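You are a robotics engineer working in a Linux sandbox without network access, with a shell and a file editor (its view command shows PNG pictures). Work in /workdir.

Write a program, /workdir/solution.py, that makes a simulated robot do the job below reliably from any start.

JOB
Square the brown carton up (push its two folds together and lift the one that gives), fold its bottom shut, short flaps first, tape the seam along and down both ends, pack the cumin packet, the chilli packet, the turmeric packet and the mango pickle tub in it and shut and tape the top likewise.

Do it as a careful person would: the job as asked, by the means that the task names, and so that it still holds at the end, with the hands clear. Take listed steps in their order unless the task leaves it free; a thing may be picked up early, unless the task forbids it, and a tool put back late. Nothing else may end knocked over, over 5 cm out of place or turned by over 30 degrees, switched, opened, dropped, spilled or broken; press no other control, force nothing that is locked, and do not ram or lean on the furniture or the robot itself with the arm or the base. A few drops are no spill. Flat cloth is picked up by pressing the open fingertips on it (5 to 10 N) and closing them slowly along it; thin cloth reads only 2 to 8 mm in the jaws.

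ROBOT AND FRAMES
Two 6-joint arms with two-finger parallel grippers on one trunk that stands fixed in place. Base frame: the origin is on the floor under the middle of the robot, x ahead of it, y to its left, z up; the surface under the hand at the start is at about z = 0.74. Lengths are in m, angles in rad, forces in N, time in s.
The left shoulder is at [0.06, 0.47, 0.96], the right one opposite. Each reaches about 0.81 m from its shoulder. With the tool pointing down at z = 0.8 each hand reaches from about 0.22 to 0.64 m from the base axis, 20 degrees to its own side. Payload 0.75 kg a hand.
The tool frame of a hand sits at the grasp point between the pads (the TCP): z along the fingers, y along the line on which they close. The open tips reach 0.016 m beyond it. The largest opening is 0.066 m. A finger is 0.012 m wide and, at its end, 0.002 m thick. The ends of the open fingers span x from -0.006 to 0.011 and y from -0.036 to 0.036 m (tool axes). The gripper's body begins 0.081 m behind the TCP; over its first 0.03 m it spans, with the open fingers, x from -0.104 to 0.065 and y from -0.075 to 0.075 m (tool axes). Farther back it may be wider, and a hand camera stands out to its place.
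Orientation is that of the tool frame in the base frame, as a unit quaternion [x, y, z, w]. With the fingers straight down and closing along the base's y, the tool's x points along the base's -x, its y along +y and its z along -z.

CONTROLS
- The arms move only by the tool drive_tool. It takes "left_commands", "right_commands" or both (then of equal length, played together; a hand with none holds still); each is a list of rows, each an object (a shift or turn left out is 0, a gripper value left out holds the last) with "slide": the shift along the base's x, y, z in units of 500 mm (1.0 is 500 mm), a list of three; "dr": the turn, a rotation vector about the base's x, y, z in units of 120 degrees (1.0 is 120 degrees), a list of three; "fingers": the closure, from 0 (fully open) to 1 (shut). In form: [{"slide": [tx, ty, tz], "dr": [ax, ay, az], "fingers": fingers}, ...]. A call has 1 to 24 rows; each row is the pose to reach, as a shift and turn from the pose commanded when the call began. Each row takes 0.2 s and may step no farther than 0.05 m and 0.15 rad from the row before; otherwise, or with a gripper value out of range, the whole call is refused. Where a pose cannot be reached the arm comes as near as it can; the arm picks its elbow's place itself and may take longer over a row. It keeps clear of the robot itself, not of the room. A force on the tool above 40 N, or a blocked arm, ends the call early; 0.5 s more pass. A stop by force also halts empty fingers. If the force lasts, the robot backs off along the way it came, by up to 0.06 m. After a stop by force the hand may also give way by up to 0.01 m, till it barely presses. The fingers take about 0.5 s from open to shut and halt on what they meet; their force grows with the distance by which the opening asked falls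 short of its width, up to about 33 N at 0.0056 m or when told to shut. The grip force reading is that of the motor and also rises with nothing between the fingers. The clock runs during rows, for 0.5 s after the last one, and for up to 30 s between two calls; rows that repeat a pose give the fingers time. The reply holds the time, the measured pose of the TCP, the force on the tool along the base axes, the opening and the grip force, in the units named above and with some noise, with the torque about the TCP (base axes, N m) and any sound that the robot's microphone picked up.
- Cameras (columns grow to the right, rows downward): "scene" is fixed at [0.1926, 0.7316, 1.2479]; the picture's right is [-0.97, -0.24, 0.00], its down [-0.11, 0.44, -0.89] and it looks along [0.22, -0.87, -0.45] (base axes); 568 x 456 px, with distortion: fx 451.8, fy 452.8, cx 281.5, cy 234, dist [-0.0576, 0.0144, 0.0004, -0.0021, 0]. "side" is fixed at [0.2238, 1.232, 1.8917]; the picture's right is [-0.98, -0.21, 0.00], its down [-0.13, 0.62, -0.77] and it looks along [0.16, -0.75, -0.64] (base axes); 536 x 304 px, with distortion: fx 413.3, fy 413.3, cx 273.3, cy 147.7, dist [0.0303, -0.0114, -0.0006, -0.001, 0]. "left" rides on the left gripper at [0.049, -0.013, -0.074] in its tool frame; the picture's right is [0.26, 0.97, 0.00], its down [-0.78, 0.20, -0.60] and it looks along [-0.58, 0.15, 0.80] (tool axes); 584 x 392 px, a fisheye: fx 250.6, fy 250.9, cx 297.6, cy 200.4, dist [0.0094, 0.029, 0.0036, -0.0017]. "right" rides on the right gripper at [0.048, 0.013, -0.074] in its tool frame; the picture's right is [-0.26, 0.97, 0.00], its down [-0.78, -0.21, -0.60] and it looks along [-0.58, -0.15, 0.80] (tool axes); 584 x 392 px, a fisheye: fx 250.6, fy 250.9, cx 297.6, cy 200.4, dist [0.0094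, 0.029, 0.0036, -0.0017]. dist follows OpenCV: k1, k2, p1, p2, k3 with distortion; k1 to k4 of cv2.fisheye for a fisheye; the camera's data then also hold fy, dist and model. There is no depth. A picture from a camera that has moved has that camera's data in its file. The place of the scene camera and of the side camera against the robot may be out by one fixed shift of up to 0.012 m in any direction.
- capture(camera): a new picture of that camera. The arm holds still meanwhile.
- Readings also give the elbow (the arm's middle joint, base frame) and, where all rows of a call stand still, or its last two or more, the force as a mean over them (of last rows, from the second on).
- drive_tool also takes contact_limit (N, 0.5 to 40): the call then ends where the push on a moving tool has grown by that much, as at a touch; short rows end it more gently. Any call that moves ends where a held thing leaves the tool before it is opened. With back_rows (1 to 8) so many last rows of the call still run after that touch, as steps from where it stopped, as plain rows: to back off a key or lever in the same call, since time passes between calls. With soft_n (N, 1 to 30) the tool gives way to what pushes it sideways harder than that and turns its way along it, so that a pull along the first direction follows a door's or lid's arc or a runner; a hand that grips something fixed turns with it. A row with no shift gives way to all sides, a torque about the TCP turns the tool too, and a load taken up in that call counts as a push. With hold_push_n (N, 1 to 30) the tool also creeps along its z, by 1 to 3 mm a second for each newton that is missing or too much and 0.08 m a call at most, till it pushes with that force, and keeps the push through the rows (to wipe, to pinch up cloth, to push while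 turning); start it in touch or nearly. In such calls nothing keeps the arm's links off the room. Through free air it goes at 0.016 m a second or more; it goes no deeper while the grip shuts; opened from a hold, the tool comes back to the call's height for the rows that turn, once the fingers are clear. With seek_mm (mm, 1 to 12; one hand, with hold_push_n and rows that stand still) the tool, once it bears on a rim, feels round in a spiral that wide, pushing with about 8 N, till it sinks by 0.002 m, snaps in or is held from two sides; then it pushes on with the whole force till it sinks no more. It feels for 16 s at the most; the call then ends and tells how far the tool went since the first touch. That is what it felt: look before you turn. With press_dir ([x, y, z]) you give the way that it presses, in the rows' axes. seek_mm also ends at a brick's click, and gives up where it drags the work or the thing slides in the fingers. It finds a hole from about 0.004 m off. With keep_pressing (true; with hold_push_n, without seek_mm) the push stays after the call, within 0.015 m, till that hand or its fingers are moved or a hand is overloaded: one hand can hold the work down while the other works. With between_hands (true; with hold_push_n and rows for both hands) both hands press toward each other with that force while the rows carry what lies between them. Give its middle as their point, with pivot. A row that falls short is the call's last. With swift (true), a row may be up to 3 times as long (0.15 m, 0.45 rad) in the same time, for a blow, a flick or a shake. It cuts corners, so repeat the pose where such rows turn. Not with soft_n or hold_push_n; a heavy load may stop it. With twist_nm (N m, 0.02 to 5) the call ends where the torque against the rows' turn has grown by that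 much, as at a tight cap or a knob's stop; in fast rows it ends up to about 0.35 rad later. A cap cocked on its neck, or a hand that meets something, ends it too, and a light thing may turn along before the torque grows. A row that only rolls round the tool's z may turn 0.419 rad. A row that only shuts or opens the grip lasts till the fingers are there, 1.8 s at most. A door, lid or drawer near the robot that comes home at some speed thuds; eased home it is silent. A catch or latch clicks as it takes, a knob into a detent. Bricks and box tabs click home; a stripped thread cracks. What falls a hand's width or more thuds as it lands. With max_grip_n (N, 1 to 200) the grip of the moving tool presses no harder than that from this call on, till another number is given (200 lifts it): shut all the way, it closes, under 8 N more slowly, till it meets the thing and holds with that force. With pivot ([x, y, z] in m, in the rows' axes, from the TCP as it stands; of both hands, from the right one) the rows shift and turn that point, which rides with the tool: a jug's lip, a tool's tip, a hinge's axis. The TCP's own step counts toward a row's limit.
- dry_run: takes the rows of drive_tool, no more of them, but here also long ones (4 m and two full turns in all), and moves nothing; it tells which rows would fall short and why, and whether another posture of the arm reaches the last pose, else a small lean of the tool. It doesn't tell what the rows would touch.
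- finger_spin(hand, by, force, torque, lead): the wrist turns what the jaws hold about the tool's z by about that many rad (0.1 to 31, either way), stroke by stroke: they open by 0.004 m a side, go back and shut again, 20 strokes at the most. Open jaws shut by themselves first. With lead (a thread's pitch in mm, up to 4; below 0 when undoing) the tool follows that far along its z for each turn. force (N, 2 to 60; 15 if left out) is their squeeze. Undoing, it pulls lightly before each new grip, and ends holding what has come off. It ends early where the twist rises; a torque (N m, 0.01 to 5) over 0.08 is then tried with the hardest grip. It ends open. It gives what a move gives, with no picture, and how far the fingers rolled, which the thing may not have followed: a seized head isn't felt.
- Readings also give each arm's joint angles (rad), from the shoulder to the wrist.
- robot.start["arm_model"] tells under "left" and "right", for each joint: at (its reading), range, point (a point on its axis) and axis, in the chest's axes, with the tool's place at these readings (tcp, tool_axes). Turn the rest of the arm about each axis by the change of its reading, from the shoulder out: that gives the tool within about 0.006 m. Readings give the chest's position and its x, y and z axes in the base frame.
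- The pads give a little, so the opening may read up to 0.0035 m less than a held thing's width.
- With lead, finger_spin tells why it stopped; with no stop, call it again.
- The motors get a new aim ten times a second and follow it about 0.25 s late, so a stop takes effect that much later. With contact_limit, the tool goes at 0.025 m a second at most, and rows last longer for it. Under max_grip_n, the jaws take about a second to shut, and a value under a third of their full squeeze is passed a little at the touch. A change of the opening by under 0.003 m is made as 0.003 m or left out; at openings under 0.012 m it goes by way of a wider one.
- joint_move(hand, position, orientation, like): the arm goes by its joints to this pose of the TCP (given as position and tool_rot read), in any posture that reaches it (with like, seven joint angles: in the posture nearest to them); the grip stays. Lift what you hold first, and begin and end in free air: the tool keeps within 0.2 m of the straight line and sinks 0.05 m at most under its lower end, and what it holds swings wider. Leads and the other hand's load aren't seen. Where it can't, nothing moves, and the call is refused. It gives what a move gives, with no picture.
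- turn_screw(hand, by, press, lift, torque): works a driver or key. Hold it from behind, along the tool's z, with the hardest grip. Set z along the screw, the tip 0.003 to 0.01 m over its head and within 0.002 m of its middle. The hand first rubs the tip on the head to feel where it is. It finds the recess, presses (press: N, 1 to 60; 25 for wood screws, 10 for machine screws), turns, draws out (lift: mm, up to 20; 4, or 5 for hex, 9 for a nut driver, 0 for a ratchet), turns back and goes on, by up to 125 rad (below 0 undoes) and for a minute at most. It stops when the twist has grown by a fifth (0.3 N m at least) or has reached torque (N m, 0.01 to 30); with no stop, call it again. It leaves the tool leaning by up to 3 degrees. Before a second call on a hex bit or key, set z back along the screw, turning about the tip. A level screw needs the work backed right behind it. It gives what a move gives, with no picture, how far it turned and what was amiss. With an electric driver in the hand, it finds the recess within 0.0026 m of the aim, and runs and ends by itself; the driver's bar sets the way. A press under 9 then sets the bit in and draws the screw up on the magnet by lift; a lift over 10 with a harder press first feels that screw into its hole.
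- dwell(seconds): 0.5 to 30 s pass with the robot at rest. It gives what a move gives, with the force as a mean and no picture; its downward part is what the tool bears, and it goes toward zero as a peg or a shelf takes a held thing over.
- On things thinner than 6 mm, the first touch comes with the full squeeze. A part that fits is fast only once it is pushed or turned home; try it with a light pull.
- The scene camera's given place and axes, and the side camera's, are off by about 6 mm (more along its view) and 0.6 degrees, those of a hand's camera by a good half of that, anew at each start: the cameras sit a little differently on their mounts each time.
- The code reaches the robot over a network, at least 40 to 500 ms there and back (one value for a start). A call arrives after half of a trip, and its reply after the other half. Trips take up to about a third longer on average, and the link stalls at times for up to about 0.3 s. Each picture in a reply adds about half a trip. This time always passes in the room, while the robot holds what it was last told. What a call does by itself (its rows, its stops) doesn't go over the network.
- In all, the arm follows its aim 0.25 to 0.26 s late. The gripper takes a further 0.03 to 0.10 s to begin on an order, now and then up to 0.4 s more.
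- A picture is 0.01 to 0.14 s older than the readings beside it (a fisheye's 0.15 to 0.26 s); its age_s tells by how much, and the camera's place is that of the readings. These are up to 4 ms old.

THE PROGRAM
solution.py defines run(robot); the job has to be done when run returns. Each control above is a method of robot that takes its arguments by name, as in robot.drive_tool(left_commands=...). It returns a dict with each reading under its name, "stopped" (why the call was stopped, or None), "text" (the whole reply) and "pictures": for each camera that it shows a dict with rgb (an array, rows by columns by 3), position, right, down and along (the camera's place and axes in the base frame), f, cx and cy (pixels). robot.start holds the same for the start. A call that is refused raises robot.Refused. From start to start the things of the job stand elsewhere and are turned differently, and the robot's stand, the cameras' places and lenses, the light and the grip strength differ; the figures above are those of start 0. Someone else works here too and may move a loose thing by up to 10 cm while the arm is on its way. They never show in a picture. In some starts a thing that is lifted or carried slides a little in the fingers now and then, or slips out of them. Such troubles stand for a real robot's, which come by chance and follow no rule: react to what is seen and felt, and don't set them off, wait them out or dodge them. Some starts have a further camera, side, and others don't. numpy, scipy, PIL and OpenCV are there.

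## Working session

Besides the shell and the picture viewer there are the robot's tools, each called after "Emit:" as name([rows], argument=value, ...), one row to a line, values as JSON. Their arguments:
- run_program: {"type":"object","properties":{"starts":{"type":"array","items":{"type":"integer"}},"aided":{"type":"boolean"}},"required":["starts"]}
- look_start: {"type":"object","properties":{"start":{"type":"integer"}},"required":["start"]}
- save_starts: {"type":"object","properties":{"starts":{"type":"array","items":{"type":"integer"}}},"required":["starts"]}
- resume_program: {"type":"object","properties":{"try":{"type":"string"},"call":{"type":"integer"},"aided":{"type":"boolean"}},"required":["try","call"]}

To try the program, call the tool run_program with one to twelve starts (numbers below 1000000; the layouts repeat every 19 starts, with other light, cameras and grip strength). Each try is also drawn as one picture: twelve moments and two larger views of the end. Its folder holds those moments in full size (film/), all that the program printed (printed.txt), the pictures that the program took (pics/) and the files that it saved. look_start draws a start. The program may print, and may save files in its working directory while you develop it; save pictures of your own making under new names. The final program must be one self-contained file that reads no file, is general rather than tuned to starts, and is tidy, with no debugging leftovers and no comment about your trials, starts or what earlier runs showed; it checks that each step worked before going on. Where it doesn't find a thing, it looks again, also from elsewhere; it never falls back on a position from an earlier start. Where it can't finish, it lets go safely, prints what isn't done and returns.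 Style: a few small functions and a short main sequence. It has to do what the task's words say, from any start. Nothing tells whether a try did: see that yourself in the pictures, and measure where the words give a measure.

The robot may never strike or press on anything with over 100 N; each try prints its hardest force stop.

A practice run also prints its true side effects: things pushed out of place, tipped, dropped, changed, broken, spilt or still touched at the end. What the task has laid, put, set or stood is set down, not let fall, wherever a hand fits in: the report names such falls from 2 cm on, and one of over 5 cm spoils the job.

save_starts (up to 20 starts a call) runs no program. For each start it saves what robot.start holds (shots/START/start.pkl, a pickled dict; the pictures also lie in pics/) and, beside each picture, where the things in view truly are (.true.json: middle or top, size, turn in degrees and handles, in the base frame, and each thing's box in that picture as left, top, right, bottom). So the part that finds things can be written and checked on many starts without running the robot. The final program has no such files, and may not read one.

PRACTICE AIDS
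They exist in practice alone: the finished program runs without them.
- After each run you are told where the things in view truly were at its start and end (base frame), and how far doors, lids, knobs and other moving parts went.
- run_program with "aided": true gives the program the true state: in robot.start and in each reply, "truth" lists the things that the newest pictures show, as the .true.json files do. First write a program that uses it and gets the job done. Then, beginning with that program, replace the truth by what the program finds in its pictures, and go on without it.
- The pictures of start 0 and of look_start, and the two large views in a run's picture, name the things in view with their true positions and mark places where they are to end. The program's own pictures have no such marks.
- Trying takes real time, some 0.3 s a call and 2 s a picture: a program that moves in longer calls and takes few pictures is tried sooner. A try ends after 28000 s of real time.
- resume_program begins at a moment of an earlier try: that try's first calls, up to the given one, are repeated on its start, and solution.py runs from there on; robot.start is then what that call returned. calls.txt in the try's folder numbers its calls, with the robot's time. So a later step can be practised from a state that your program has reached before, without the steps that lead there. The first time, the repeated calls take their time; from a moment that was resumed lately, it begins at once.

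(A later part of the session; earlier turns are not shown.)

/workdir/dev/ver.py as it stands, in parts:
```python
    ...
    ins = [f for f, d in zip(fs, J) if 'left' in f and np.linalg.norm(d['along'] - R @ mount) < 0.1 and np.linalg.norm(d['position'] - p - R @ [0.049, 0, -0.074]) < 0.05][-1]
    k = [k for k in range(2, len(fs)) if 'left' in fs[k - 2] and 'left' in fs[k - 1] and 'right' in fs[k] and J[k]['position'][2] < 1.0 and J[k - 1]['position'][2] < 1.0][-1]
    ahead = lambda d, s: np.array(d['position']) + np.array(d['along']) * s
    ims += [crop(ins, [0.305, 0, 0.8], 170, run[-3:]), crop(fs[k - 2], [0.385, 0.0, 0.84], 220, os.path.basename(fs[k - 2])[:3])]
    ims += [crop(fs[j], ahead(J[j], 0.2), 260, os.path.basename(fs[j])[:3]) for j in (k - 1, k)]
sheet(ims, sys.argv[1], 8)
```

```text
truly, at the start (base frame, m): cumin packet middle [0.578, 0.107, 0.758], turned -21.0 degrees; brown carton inside top [0.34, 0.02, 0.818], turned -90.0 degrees; chilli packet middle [0.585, -0.013, 0.758], turned -89.0 degrees; turmeric packet middle [0.555, -0.17, 0.758], turned -172.0 degrees; mango pickle tub middle [0.634, -0.178, 0.774], turned -35.0 degrees; brown carton back bottom flap middle [0.296, -0.13, 0.751], turned to 0.0 degrees (shut 90.0, open 0.0); brown carton back wall middle [0.385, -0.13, 0.751], turned to 178.0 degrees (shut 90.0, open 0.0); brown carton right bottom flap middle [0.3, -0.16, 0.744], turned to -0.0 degrees (shut 90.0, open 0.0); brown carton right wall middle [0.385, -0.16, 0.744], turned to 2.0 degrees (shut 90.0, open 0.0); brown carton left bottom flap middle [0.3, 0.05, 0.748], turned to 0.0 degrees (shut 90.0, open 0.0); brown carton left wall middle [0.385, 0.05, 0.748], turned to 2.0 degrees (shut 90.0, open 0.0); brown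 carton back top flap middle [0.474, -0.13, 0.751], turned to 0.0 degrees (shut 90.0, open 0.0); brown carton front bottom flap middle [0.296, 0.02, 0.742], turned to 0.0 degrees (shut 90.0, open 0.0); brown carton left top flap middle [0.47, 0.05, 0.748], turned to 0.0 degrees (shut 90.0, open 0.0); blue tape gun middle [0.419, -0.317, 0.769], turned 0.0 degrees; brown carton front top flap middle [0.474, 0.02, 0.742], turned to 0.0 degrees (shut 90.0, open 0.0)
truly, at the end (base frame, m): brown carton middle [0.364, -0.056, 0.792], turned 156.0 degrees; cumin packet middle [0.453, -0.042, 0.765], turned -31.0 degrees; brown carton inside top [0.395, 0.014, 0.748], turned 156.0 degrees; chilli packet middle [0.331, 0.009, 0.765], turned 161.0 degrees; turmeric packet middle [0.39, -0.019, 0.763], turned -24.0 degrees; mango pickle tub middle [0.413, 0.057, 0.777], turned 9.0 degrees; blue tape gun middle [0.413, -0.318, 0.769], turned -1.0 degrees; brown carton right top flap middle [0.332, 0.043, 0.839], turned to 90.0 degrees (shut 90.0, open 0.0); brown carton back top flap middle [0.41, 0.05, 0.843], turned to 90.3 degrees (shut 90.0, open 0.0); brown carton right wall middle [0.297, 0.058, 0.792], turned to 89.5 degrees (shut 90.0, open 0.0); brown carton front top flap middle [0.38, -0.021, 0.843], turned to 90.3 degrees (shut 90.0, open 0.0); brown carton back wall middle [0.426, 0.085, 0.792], turned to 90.5 degrees (shut 90.0, open 0.0); brown carton left top flap middle [0.458, -0.014, 0.839], turned to 90.0 degrees (shut 90.0, open 0.0); brown carton right bottom flap middle [0.332, 0.043, 0.745], turned to 89.7 degrees (shut 90.0, open 0.0); brown carton back bottom flap middle [0.41, 0.05, 0.742], turned to 90.0 degrees (shut 90.0, open 0.0); brown carton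 front bottom flap middle [0.38, -0.021, 0.742], turned to 90.0 degrees (shut 90.0, open 0.0)
truly, parts that move: brown carton back bottom flap turns from 90 (shut) to 0 (open) degrees: 0 at the start, -0.8 to 90.3 on the way, 90 at the end; brown carton back wall turns from 90 (shut) to 0 (open) degrees: 178 at the start, 45 to 178 on the way, 90.5 at the end; brown carton right bottom flap turns from 90 (shut) to 0 (open) degrees: -0 at the start, -0 to 132.7 on the way, 89.7 at the end; brown carton right wall turns from 90 (shut) to 0 (open) degrees: 2 at the start, 2 to 135 on the way, 89.5 at the end; brown carton left bottom flap turns from 90 (shut) to 0 (open) degrees: 0 at the start, 0 to 132.5 on the way, 89.7 at the end; brown carton left wall turns from 90 (shut) to 0 (open) degrees: 2 at the start, 2 to 135 on the way, 89.5 at the end; brown carton back top flap turns from 90 (shut) to 0 (open) degrees: 0 at the start, -1 to 90.3 on the way, 90.3 at the end; brown carton front bottom flap turns from 90 (shut) to 0 (open) degrees: 0 at the start, -1.7 to 90.3 on the way, 90 at the end
fold the first long flap: stopped in row 6 (right hand): the arm was blocked; the commanded pose is now the measured one
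pack the cumin packet: the cumin packet is not where it was
pack the turmeric packet: something was in the way of the right hand

start 304: the program ran to its end; ended at 882 s after 501 calls; force stops 1, the hardest at 40 N; side effects: none; picture: runs/083_start304/film.png
truly, at the start (base frame, m): brown carton middle [0.335, 0.06, 0.742], turned -80.0 degrees; cumin packet middle [0.507, 0.165, 0.758], turned 101.0 degrees; brown carton inside top [0.292, 0.052, 0.818], turned -80.0 degrees; chilli packet middle [0.576, 0.049, 0.758], turned -79.0 degrees; turmeric packet middle [0.563, -0.057, 0.758], turned -89.0 degrees; mango pickle tub middle [0.591, -0.137, 0.774], turned -7.0 degrees; brown carton back wall middle [0.361, -0.088, 0.751], turned to 178.0 degrees (shut 90.0, open 0.0); brown carton left wall middle [0.33, 0.09, 0.748], turned to 2.0 degrees (shut 90.0, open 0.0); brown carton back bottom flap middle [0.274, -0.103, 0.751], turned to 0.0 degrees (shut 90.0, open 0.0); brown carton left bottom flap middle [0.247, 0.075, 0.748], turned to 0.0 degrees (shut 90.0, open 0.0); brown carton left top flap middle [0.414, 0.104, 0.748], turned to 0.0 degrees (shut 90.0, open 0.0); brown carton back top flap middle [0.449, -0.072, 0.751], turned to 0.0 degrees (shut 90.0, open 0.0); brown carton front bottom flap middle [0.248, 0.045, 0.742], turned to 0.0 degrees (shut 90.0, open 0.0); brown carton front top flap middle [0.423, 0.075, 0.742], turned to 0.0 degrees (shut 90.0, open 0.0); blue tape gun middle [0.434, -0.271, 0.769], turned 0.0 degrees
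truly, at the end (base frame, m): brown carton middle [0.362, -0.065, 0.792], turned 157.0 degrees; cumin packet middle [0.424, -0.041, 0.765], turned -21.0 degrees; brown carton inside top [0.391, 0.006, 0.748], turned 157.0 degrees; chilli packet middle [0.305, 0.01, 0.765], turned 160.0 degrees; turmeric packet middle [0.37, -0.017, 0.764], turned 150.0 degrees; mango pickle tub middle [0.402, 0.048, 0.777], turned 28.0 degrees; blue tape gun middle [0.442, -0.272, 0.769], turned -1.0 degrees; brown carton right top flap middle [0.327, 0.034, 0.839], turned to 90.0 degrees (shut 90.0, open 0.0); brown carton back top flap middle [0.403, 0.043, 0.843], turned to 90.3 degrees (shut 90.0, open 0.0); brown carton front top flap middle [0.376, -0.03, 0.843], turned to 90.3 degrees (shut 90.0, open 0.0); brown carton back wall middle [0.418, 0.078, 0.792], turned to 91.2 degrees (shut 90.0, open 0.0); brown carton right wall middle [0.291, 0.048, 0.792], turned to 88.8 degrees (shut 90.0, open 0.0); brown carton left top flap middle [0.453, -0.02, 0.839], turned to 90.0 degrees (shut 90.0, open 0.0); duster middle [0.483, -0.534, 0.76], its own corners [[0.441, -0.571, 0.744], [0.398, -0.513, 0.756], [0.572, -0.51, 0.744], [0.546, -0.57, 0.745]], 24% lying open; brown carton left wall middle [0.488, -0.034, 0.792], turned to 88.8 degrees (shut 90.0, open 0.0); brown carton back bottom flap middle [0.403, 0.043, 0.742], turned to 90.0 degrees (shut 90.0, open 0.0)
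truly, parts that move: brown carton back wall turns from 90 (shut) to 0 (open) degrees: 178 at the start, 45 to 178 on the way, 91.2 at the end; brown carton left wall turns from 90 (shut) to 0 (open) degrees: 2 at the start, 2 to 135 on the way, 88.8 at the end; brown carton back bottom flap turns from 90 (shut) to 0 (open) degrees: 0 at the start, -1.2 to 90.3 on the way, 90 at the end; brown carton left bottom flap turns from 90 (shut) to 0 (open) degrees: 0 at the start, 0 to 131.8 on the way, 89.7 at the end; brown carton left top flap turns from 90 (shut) to 0 (open) degrees: 0 at the start, -0.9 to 131.3 on the way, 90 at the end; brown carton back top flap turns from 90 (shut) to 0 (open) degrees: 0 at the start, -1.2 to 90.3 on the way, 90.3 at the end; brown carton front bottom flap turns from 90 (shut) to 0 (open) degrees: 0 at the start, -2.1 to 90.3 on the way, 90 at the end; brown carton front top flap turns from 90 (shut) to 0 (open) degrees: 0 at the start, -1.5 to 90.3 on the way, 90.3 at the end
slide the flat carton: stopped in row 2 (left hand): the force on the tool passed its limit at 40 N (the readings are from after the stop); the commanded pose is now the measured one

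start 305: the program ran to its end; ended at 924 s after 509 calls; force stops 0; side effects: none; picture: runs/083_start305/film.png
truly, at the start (base frame, m): brown carton middle [0.385, 0.07, 0.742], turned -90.0 degrees; cumin packet middle [0.585, 0.12, 0.758], turned -87.0 degrees; brown carton inside top [0.34, 0.07, 0.818], turned -90.0 degrees; chilli packet middle [0.585, 0.037, 0.758], turned -89.0 degrees; turmeric packet middle [0.585, -0.047, 0.758], turned -93.0 degrees; mango pickle tub middle [0.578, -0.144, 0.774], turned -76.0 degrees; brown carton back bottom flap middle [0.296, -0.08, 0.751], turned to 0.0 degrees (shut 90.0, open 0.0); brown carton back wall middle [0.385, -0.08, 0.751], turned to 178.0 degrees (shut 90.0, open 0.0); blue tape gun middle [0.419, -0.267, 0.769], turned 0.0 degrees; brown carton back top flap middle [0.474, -0.08, 0.751], turned to 0.0 degrees (shut 90.0, open 0.0); brown carton left bottom flap middle [0.3, 0.1, 0.748], turned to 0.0 degrees (shut 90.0, open 0.0); brown carton left wall middle [0.385, 0.1, 0.748], turned to 2.0 degrees (shut 90.0, open 0.0); brown carton front bottom flap middle [0.296, 0.07, 0.742], turned to 0.0 degrees (shut 90.0, open 0.0); brown carton left top flap middle [0.47, 0.1, 0.748], turned to 0.0 degrees (shut 90.0, open 0.0); brown carton front top flap middle [0.474, 0.07, 0.742], turned to 0.0 degrees (shut 90.0, open 0.0)
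truly, at the end (base frame, m): brown carton middle [0.36, -0.058, 0.792], turned 156.0 degrees; cumin packet middle [0.427, -0.034, 0.765], turned 157.0 degrees; brown carton inside top [0.391, 0.012, 0.748], turned 156.0 degrees; chilli packet middle [0.307, 0.017, 0.765], turned 157.0 degrees; turmeric packet middle [0.368, -0.012, 0.763], turned 155.0 degrees; mango pickle tub middle [0.407, 0.049, 0.777], turned -41.0 degrees; blue tape gun middle [0.417, -0.269, 0.769], turned -3.0 degrees; brown carton right top flap middle [0.328, 0.042, 0.839], turned to 90.0 degrees (shut 90.0, open 0.0); brown carton back top flap middle [0.404, 0.049, 0.843], turned to 90.3 degrees (shut 90.0, open 0.0); brown carton right wall middle [0.293, 0.057, 0.792], turned to 88.7 degrees (shut 90.0, open 0.0); brown carton front top flap middle [0.376, -0.023, 0.843], turned to 90.2 degrees (shut 90.0, open 0.0); brown carton back wall middle [0.42, 0.084, 0.792], turned to 91.3 degrees (shut 90.0, open 0.0); brown carton left top flap middle [0.452, -0.016, 0.839], turned to 90.0 degrees (shut 90.0, open 0.0); brown carton back bottom flap middle [0.404, 0.049, 0.742], turned to 90.0 degrees (shut 90.0, open 0.0); brown carton left wall middle [0.487, -0.031, 0.792], turned to 88.7 degrees (shut 90.0, open 0.0); duster middle [0.483, -0.534, 0.76], its own corners [[0.441, -0.571, 0.744], [0.397, -0.514, 0.756], [0.572, -0.511, 0.744], [0.546, -0.57, 0.745]], 24% lying open
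truly, parts that move: brown carton back bottom flap turns from 90 (shut) to 0 (open) degrees: 0 at the start, -0.9 to 90.3 on the way, 90 at the end; brown carton back wall turns from 90 (shut) to 0 (open) degrees: 178 at the start, 45 to 178 on the way, 91.3 at the end; brown carton back top flap turns from 90 (shut) to 0 (open) degrees: 0 at the start, -4.5 to 90.3 on the way, 90.3 at the end; brown carton left bottom flap turns from 90 (shut) to 0 (open) degrees: 0 at the start, 0 to 130.5 on the way, 89.7 at the end; brown carton left wall turns from 90 (shut) to 0 (open) degrees: 2 at the start, 2 to 135 on the way, 88.7 at the end; brown carton front bottom flap turns from 90 (shut) to 0 (open) degrees: 0 at the start, -1.7 to 90.3 on the way, 90 at the end; brown carton left top flap turns from 90 (shut) to 0 (open) degrees: 0 at the start, 0 to 130.3 on the way, 90 at the end; brown carton front top flap turns from 90 (shut) to 0 (open) degrees: 0 at the start, -1.8 to 90.3 on the way, 90.2 at the end
pack the turmeric packet: the turmeric packet is not where it was

start 306: the program ran to its end; ended at 1000 s after 498 calls; force stops 0; side effects: none; picture: runs/083_start306/film.png
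truly, at the start (base frame, m): brown carton middle [0.385, 0.12, 0.742], turned -90.0 degrees; cumin packet middle [0.584, 0.186, 0.758], turned 34.0 degrees; brown carton inside top [0.34, 0.12, 0.818], turned -90.0 degrees; chilli packet middle [0.585, 0.087, 0.758], turned -89.0 degrees; turmeric packet middle [0.568, 0.004, 0.758], turned -170.0 degrees; mango pickle tub middle [0.563, -0.098, 0.774], turned 163.0 degrees; mister bottle middle [0.34, -0.738, 0.81], turned -90.0 degrees; brown carton left wall middle [0.385, 0.15, 0.748], turned to 2.0 degrees (shut 90.0, open 0.0); brown carton left top flap middle [0.47, 0.15, 0.748], turned to 0.0 degrees (shut 90.0, open 0.0); brown carton left bottom flap middle [0.3, 0.15, 0.748], turned to 0.0 degrees (shut 90.0, open 0.0); brown carton front top flap middle [0.474, 0.12, 0.742], turned to 0.0 degrees (shut 90.0, open 0.0); mister pump middle [0.36, -0.885, 0.817], turned -90.0 degrees; brown carton front bottom flap middle [0.296, 0.12, 0.742], turned to 0.0 degrees (shut 90.0, open 0.0); mister board middle [0.325, -0.8, 0.786], turned -90.0 degrees; duster middle [0.483, -0.484, 0.76], its own corners [[0.441, -0.521, 0.744], [0.398, -0.463, 0.756], [0.572, -0.46, 0.744], [0.546, -0.52, 0.745]], 24% lying open; orange tray middle [0.535, -0.8, 0.757], turned -90.0 degrees
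truly, at the end (base frame, m): brown carton middle [0.372, -0.066, 0.792], turned 156.0 degrees; cumin packet middle [0.438, -0.044, 0.765], turned -23.0 degrees; brown carton inside top [0.403, 0.004, 0.748], turned 156.0 degrees; chilli packet middle [0.315, 0.009, 0.765], turned 159.0 degrees; turmeric packet middle [0.378, -0.018, 0.764], turned 156.0 degrees; mango pickle tub middle [0.418, 0.051, 0.777], turned -170.0 degrees; blue tape gun middle [0.422, -0.22, 0.769], turned 2.0 degrees; brown carton right top flap middle [0.338, 0.035, 0.839], turned to 90.0 degrees (shut 90.0, open 0.0); brown carton back top flap middle [0.413, 0.042, 0.843], turned to 90.3 degrees (shut 90.0, open 0.0); brown carton front top flap middle [0.388, -0.031, 0.843], turned to 90.3 degrees (shut 90.0, open 0.0); brown carton right wall middle [0.303, 0.049, 0.792], turned to 87.4 degrees (shut 90.0, open 0.0); brown carton back wall middle [0.428, 0.077, 0.792], turned to 92.6 degrees (shut 90.0, open 0.0); brown carton left top flap middle [0.462, -0.023, 0.839], turned to 90.0 degrees (shut 90.0, open 0.0); duster middle [0.483, -0.484, 0.76], its own corners [[0.441, -0.521, 0.744], [0.398, -0.463, 0.756], [0.572, -0.46, 0.744], [0.546, -0.52, 0.745]], 24% lying open; brown carton right bottom flap middle [0.338, 0.035, 0.745], turned to 89.7 degrees (shut 90.0, open 0.0); brown carton back bottom flap middle [0.413, 0.042, 0.742], turned to 90.0 degrees (shut 90.0, open 0.0)
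truly, parts that move: brown carton left wall turns from 90 (shut) to 0 (open) degrees: 2 at the start, 2 to 135 on the way, 87.4 at the end; brown carton left top flap turns from 90 (shut) to 0 (open) degrees: 0 at the start, 0 to 131 on the way, 90 at the end; brown carton left bottom flap turns from 90 (shut) to 0 (open) degrees: 0 at the start, 0 to 130.5 on the way, 89.7 at the end; brown carton front top flap turns from 90 (shut) to 0 (open) degrees: 0 at the start, -1.2 to 90.3 on the way, 90.3 at the end; brown carton front bottom flap turns from 90 (shut) to 0 (open) degrees: 0 at the start, -0.8 to 90.3 on the way, 90 at the end; brown carton back bottom flap turns from 90 (shut) to 0 (open) degrees: 0 at the start, -0.7 to 90.3 on the way, 90 at the end; brown carton right bottom flap turns from 90 (shut) to 0 (open) degrees: -0 at the start, -0 to 132.9 on the way, 89.7 at the end; brown carton back wall turns from 90 (shut) to 0 (open) degrees: 178 at the start, 45 to 178 on the way, 92.6 at the end
pack the turmeric packet: the turmeric packet is not where it was
```

```bash
cd /workdir; python3 dev/ver.py tmp/m.png 083; python3 - <<'E'
import glob,pickle,json,os
for f in glob.glob('/workdir/shots/*/pics/*.true.json'):
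    s=int(f.split('/')[3])
    if s%19==299%19:
        for t in json.load(open(f))['things']:
            if 'gun' in t['name']: print(s,t['centre'],t['yaw'])
E
```

```text
(no output)
```

View /workdir/tmp/m.png

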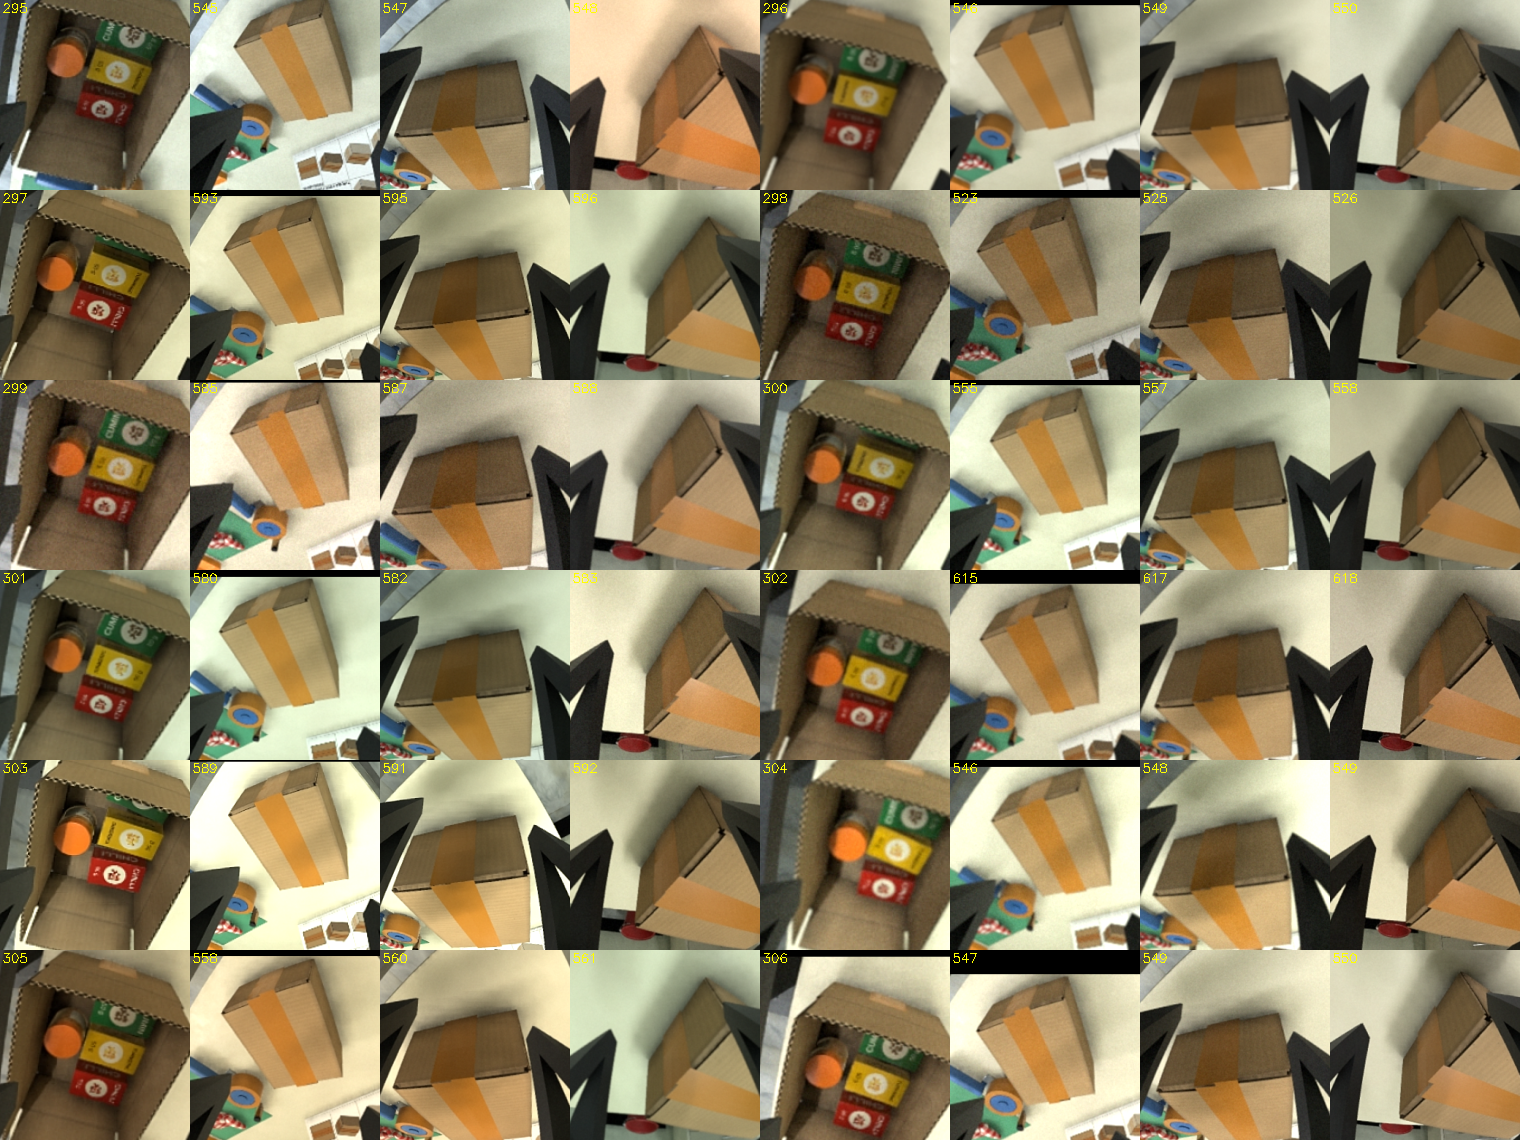

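```bash
cd /workdir; sed -e 's/^    k = \[k for k in range(2, len(fs)) if /    k = [k for k in range(2, len(fs)) if fs[k] < ins and /' -e 's/ims += \[crop(ins, \[0.305, 0, 0.8\], 170, run\[-3:\]), crop(fs\[k - 2\], \[0.385, 0.0, 0.84\], 220, os.path.basename(fs\[k - 2\])\[:3\])\]/ims += [crop(fs[k - 2], [0.32, 0.0, 0.915], 240, run[-3:])]/' -e 's/< 1.0 and J\[k - 1\]\[.position.\]\[2\] < 1.0/< 1.06 and J[k - 1]["position"][2] < 1.06/' -e 's/sys.argv\[1\], 8/sys.argv[1], 9/' dev/ver.py > dev/ver2.py; python3 dev/ver2.py tmp/m.png 083; cat src/40_squaring.py; grep -n -i "force" runs/083_start304/calls.txt | head; sed -n 20,40p runs/083_start304/calls.txt | cut -c1-200
```

```text
# ---------------------------------------------------------------- squaring the carton up and turning it

def feel_down(rig, *hands):
    """Lowers hands in small steps till each bears on something."""
    for _ in range(12):
        rig.move(**{hand: [(rig.arm[hand].aim[0] - Z * 0.003, None)] for hand in hands}, free=False)
        hands = [hand for hand in hands if rig.arm[hand].p[2] - rig.arm[hand].aim[0][2] < 0.0015 or rig.arm[hand].force[2] < 9]
        if not hands:
            return
    raise Stopped('nothing was felt under the fingers')


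def slide_flat(rig, flat, goal):
    """Both hands press on the flat carton and slide it to the goal, with its folds pointing away."""
    def spot(hand, share):
        middle = flat.middle + (goal - flat.middle) * share
        return middle + turn(Z, flat.yaw * (1 - share)) @ [0, 0.05 if hand == 'left' else -0.1, 0.009]

    def pose(hand, share, up, down=0.0, along=0.0):
        R, way = turn(Z, flat.yaw * (1 - share)) @ leaning(Y * SIDE[hand], 20), spot(hand, 1) - spot(hand, 0)
        return *touching(spot(hand, share) + Z * up, R, Z, 0.046), way / max(np.linalg.norm(way), 0.02) * along - Z * down

    rig.travel(*both(pose, (0, 0.08)), fingers=dict(left=0.3, right=0.3))
    rig.move(*both(pose, (0, 0.014)))
    rig.move(*both(pose, (0, 0, 9)), free=False, step=0.01)
    rig.move(*both(pose, (0.2, 0, 9, 8), (0.9, 0, 9, 8), (1, 0, 9)), free=False, step=0.012, spin=0.05)
    rig.move(*both(pose, (1, 0.05)), free=False)
    flat.moved(goal, 0)


def fold_at(corner):
    """Where the fold that gives stands from the hinge of its wall."""
    return turn(X, -corner) @ -Y * WIDTH


def wedge_under(rig, flat):
    """The left hand backs the left fold; the right slides along the table till it meets the right fold."""
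    def pose(hand, up, gap=0.0):
        if hand == 'left':
            return touching(flat.at(0, LENGTH / 2 + 0.009, up), frame(-Y - Z, Y), Z)
        return touching(flat.at(0, -LENGTH / 2 - WIDTH - 0.017 + gap, up), leaning(Y, 31), Z)

    right = rig.arm['right']
    rig.travel(*both(pose, (0.05,)), fingers=dict(left=1, right=1))
    rig.move(*both(pose, (0.011,)), step=0.015)
    feel_down(rig, *HANDS)
    table = right.p[2] - pose('right', 0)[0][2]
    rig.go('right', pose('right', table + 0.002), free=False)
    rig.go('right', pose('right', table + 0.001, 0.004), step=0.004)
    level = right.aim[0][2]
    for _ in range(8):
        rig.go('right', (right.aim[0] + [0, 0.008, (level - right.p[2]) * 0.6], None), free=False, step=0.004)
        if right.aim[0][1] - right.p[1] > 0.007:
            return
    raise Stopped('the fold was not felt')


def square_up(rig, flat):
    """Pushes the folds together, lifts the right one, and bends the corners well past square so that they stay."""
    def lift(corner, push, down=0.0):
        return hinge + fold_at(corner), None, unit(Y * LENGTH - fold_at(corner)) * push - Z * down

    def top(corner, up, push=0.0):
        point = flat.at(0, -0.02, 2 * CARD + up) + fold_at(corner)
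        return *tip_at(point, frame(turn(X, -36) @ -Z, Y)), -Z * push

    left, right = rig.arm['left'], rig.arm['right']
    wedge_under(rig, flat)
    hinge = right.p - fold_at(2)
    for corner, push in ((2, 15), (10, 20), (20, 18), (35, 15), (50, 14)):
        rig.move([(None, None, -Y * push * 0.7)], [lift(corner, push)], free=False, step=0.008)
    rig.move([(None, None, -Y * 4)], [lift(corner, 7) for corner in (60, 70, 80, 88)], free=False, step=0.014)
    rig.move([(None, None)], [lift(90, 5, 8)], free=False, step=0.014)
    rig.go('left', (left.aim[0] + [0, 0.02, 0.015], None), (left.aim[0] + [0, 0.05, 0.17], None), top(94, 0.03), top(94, 0.012))
    feel_down(rig, 'left')
    up = left.p[2] - top(90, 0)[0][2]
    rig.move([top(100, up, 8), top(104, up, 8)], [lift(96, 3.5, 1), lift(100, 3.5, 1)], free=False, step=0.012)
    rig.go('right', (right.p + [0, -0.02, 0.015], None), (right.p + [0, -0.1, 0.05], None), free=False)
    rig.go('left', *[top(corner, up, 8) for corner in (112, 120, 128, 136)], free=False, step=0.012)
    rig.robot.dwell(seconds=3)
    rig.go('left', top(125, up, 4), top(112, up, 3), top(100, up + 0.002), top(94, up + 0.008), top(94, up + 0.05),
           free=False, step=0.016)
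    flat.opened(88)


def roll_carton(rig, start, yaw, half, rolls, lift, end, closure):
    """Clamps the carton between the hands' fingertips, lifts it, rolls it about their line and sets it down."""
    def pose(hand, middle, roll, yaw=0.0, gap=0.0):
        inward, s = turn(Z, yaw) @ Y * SIDE[hand], SIDE[hand]
        R = turn(Z, yaw / 2) @ turn(Y, roll) @ frame(s * Y, s * Z)
        return *tip_at(middle - inward * (half + gap), R), inward * 10 * (gap == 0)

    first, last = rolls
    high = np.array([end[0], end[1], start[2] + lift])
    rig.travel(*both(pose, (start + Z * 0.15, first, yaw, 0.03)), fingers=dict(left=closure, right=closure))
    rig.move(*both(pose, (start, first, yaw, 0.016)))
    rig.move(*both(pose, (start, first, yaw)), free=False, step=0.008)
    rig.move(*both(pose, (start + Z * 0.05, first, yaw), (high, first + 15)), free=False, step=0.015)
    rig.move(*both(pose, (high, (first + last) / 2), (high, last - 10)), free=False)
    rig.move(*both(pose, (end + Z * 0.015, last)), free=False, step=0.015)
    rig.move(*both(pose, (end - Z * 0.003, last)), free=False, step=0.005)
    rig.move(*both(pose, (end, last, 0, 0.025)), free=False, step=0.01)
    rig.move(*both(pose, (end + Z * 0.15, last, 0, 0.04)), free=False)


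def stand_up(rig, flat):
    """Stands the squared carton on its top flaps, its bottom up."""
    start = flat.at(0, -0.087 / np.tan(np.radians(flat.corner)), 0.094)
    end = np.array([0.335, start[1], TABLE + FLAP + HEIGHT / 2 - 0.001])
    roll_carton(rig, start, flat.yaw, LENGTH / 2 + CARD, (-60, 30), 0.085, end, 0)


def turn_over(rig, box, goal):
    roll_carton(rig, box.middle + Z * 0.09, box.yaw, WIDTH / 2 + CARD, (0, 180), 0.1, goal + Z * 0.087, 0.7)
    box.moved(goal, 0)


20 28.0 s drive_tool
21 29.1 s drive_tool
22 29.2 s capture
23 29.3 s capture
24 34.9 s drive_tool
25 40.4 s drive_tool
26 41.3 s drive_tool
27 41.4 s capture
28 41.5 s capture
29 44.7 s drive_tool
30 44.8 s capture
31 44.9 s capture
32 51.4 s drive_tool
33 51.5 s capture
34 51.6 s capture
35 54.1 s drive_tool
36 54.2 s capture
37 54.3 s capture
38 57.7 s drive_tool
39 58.7 s drive_tool
40 59.7 s drive_tool
```

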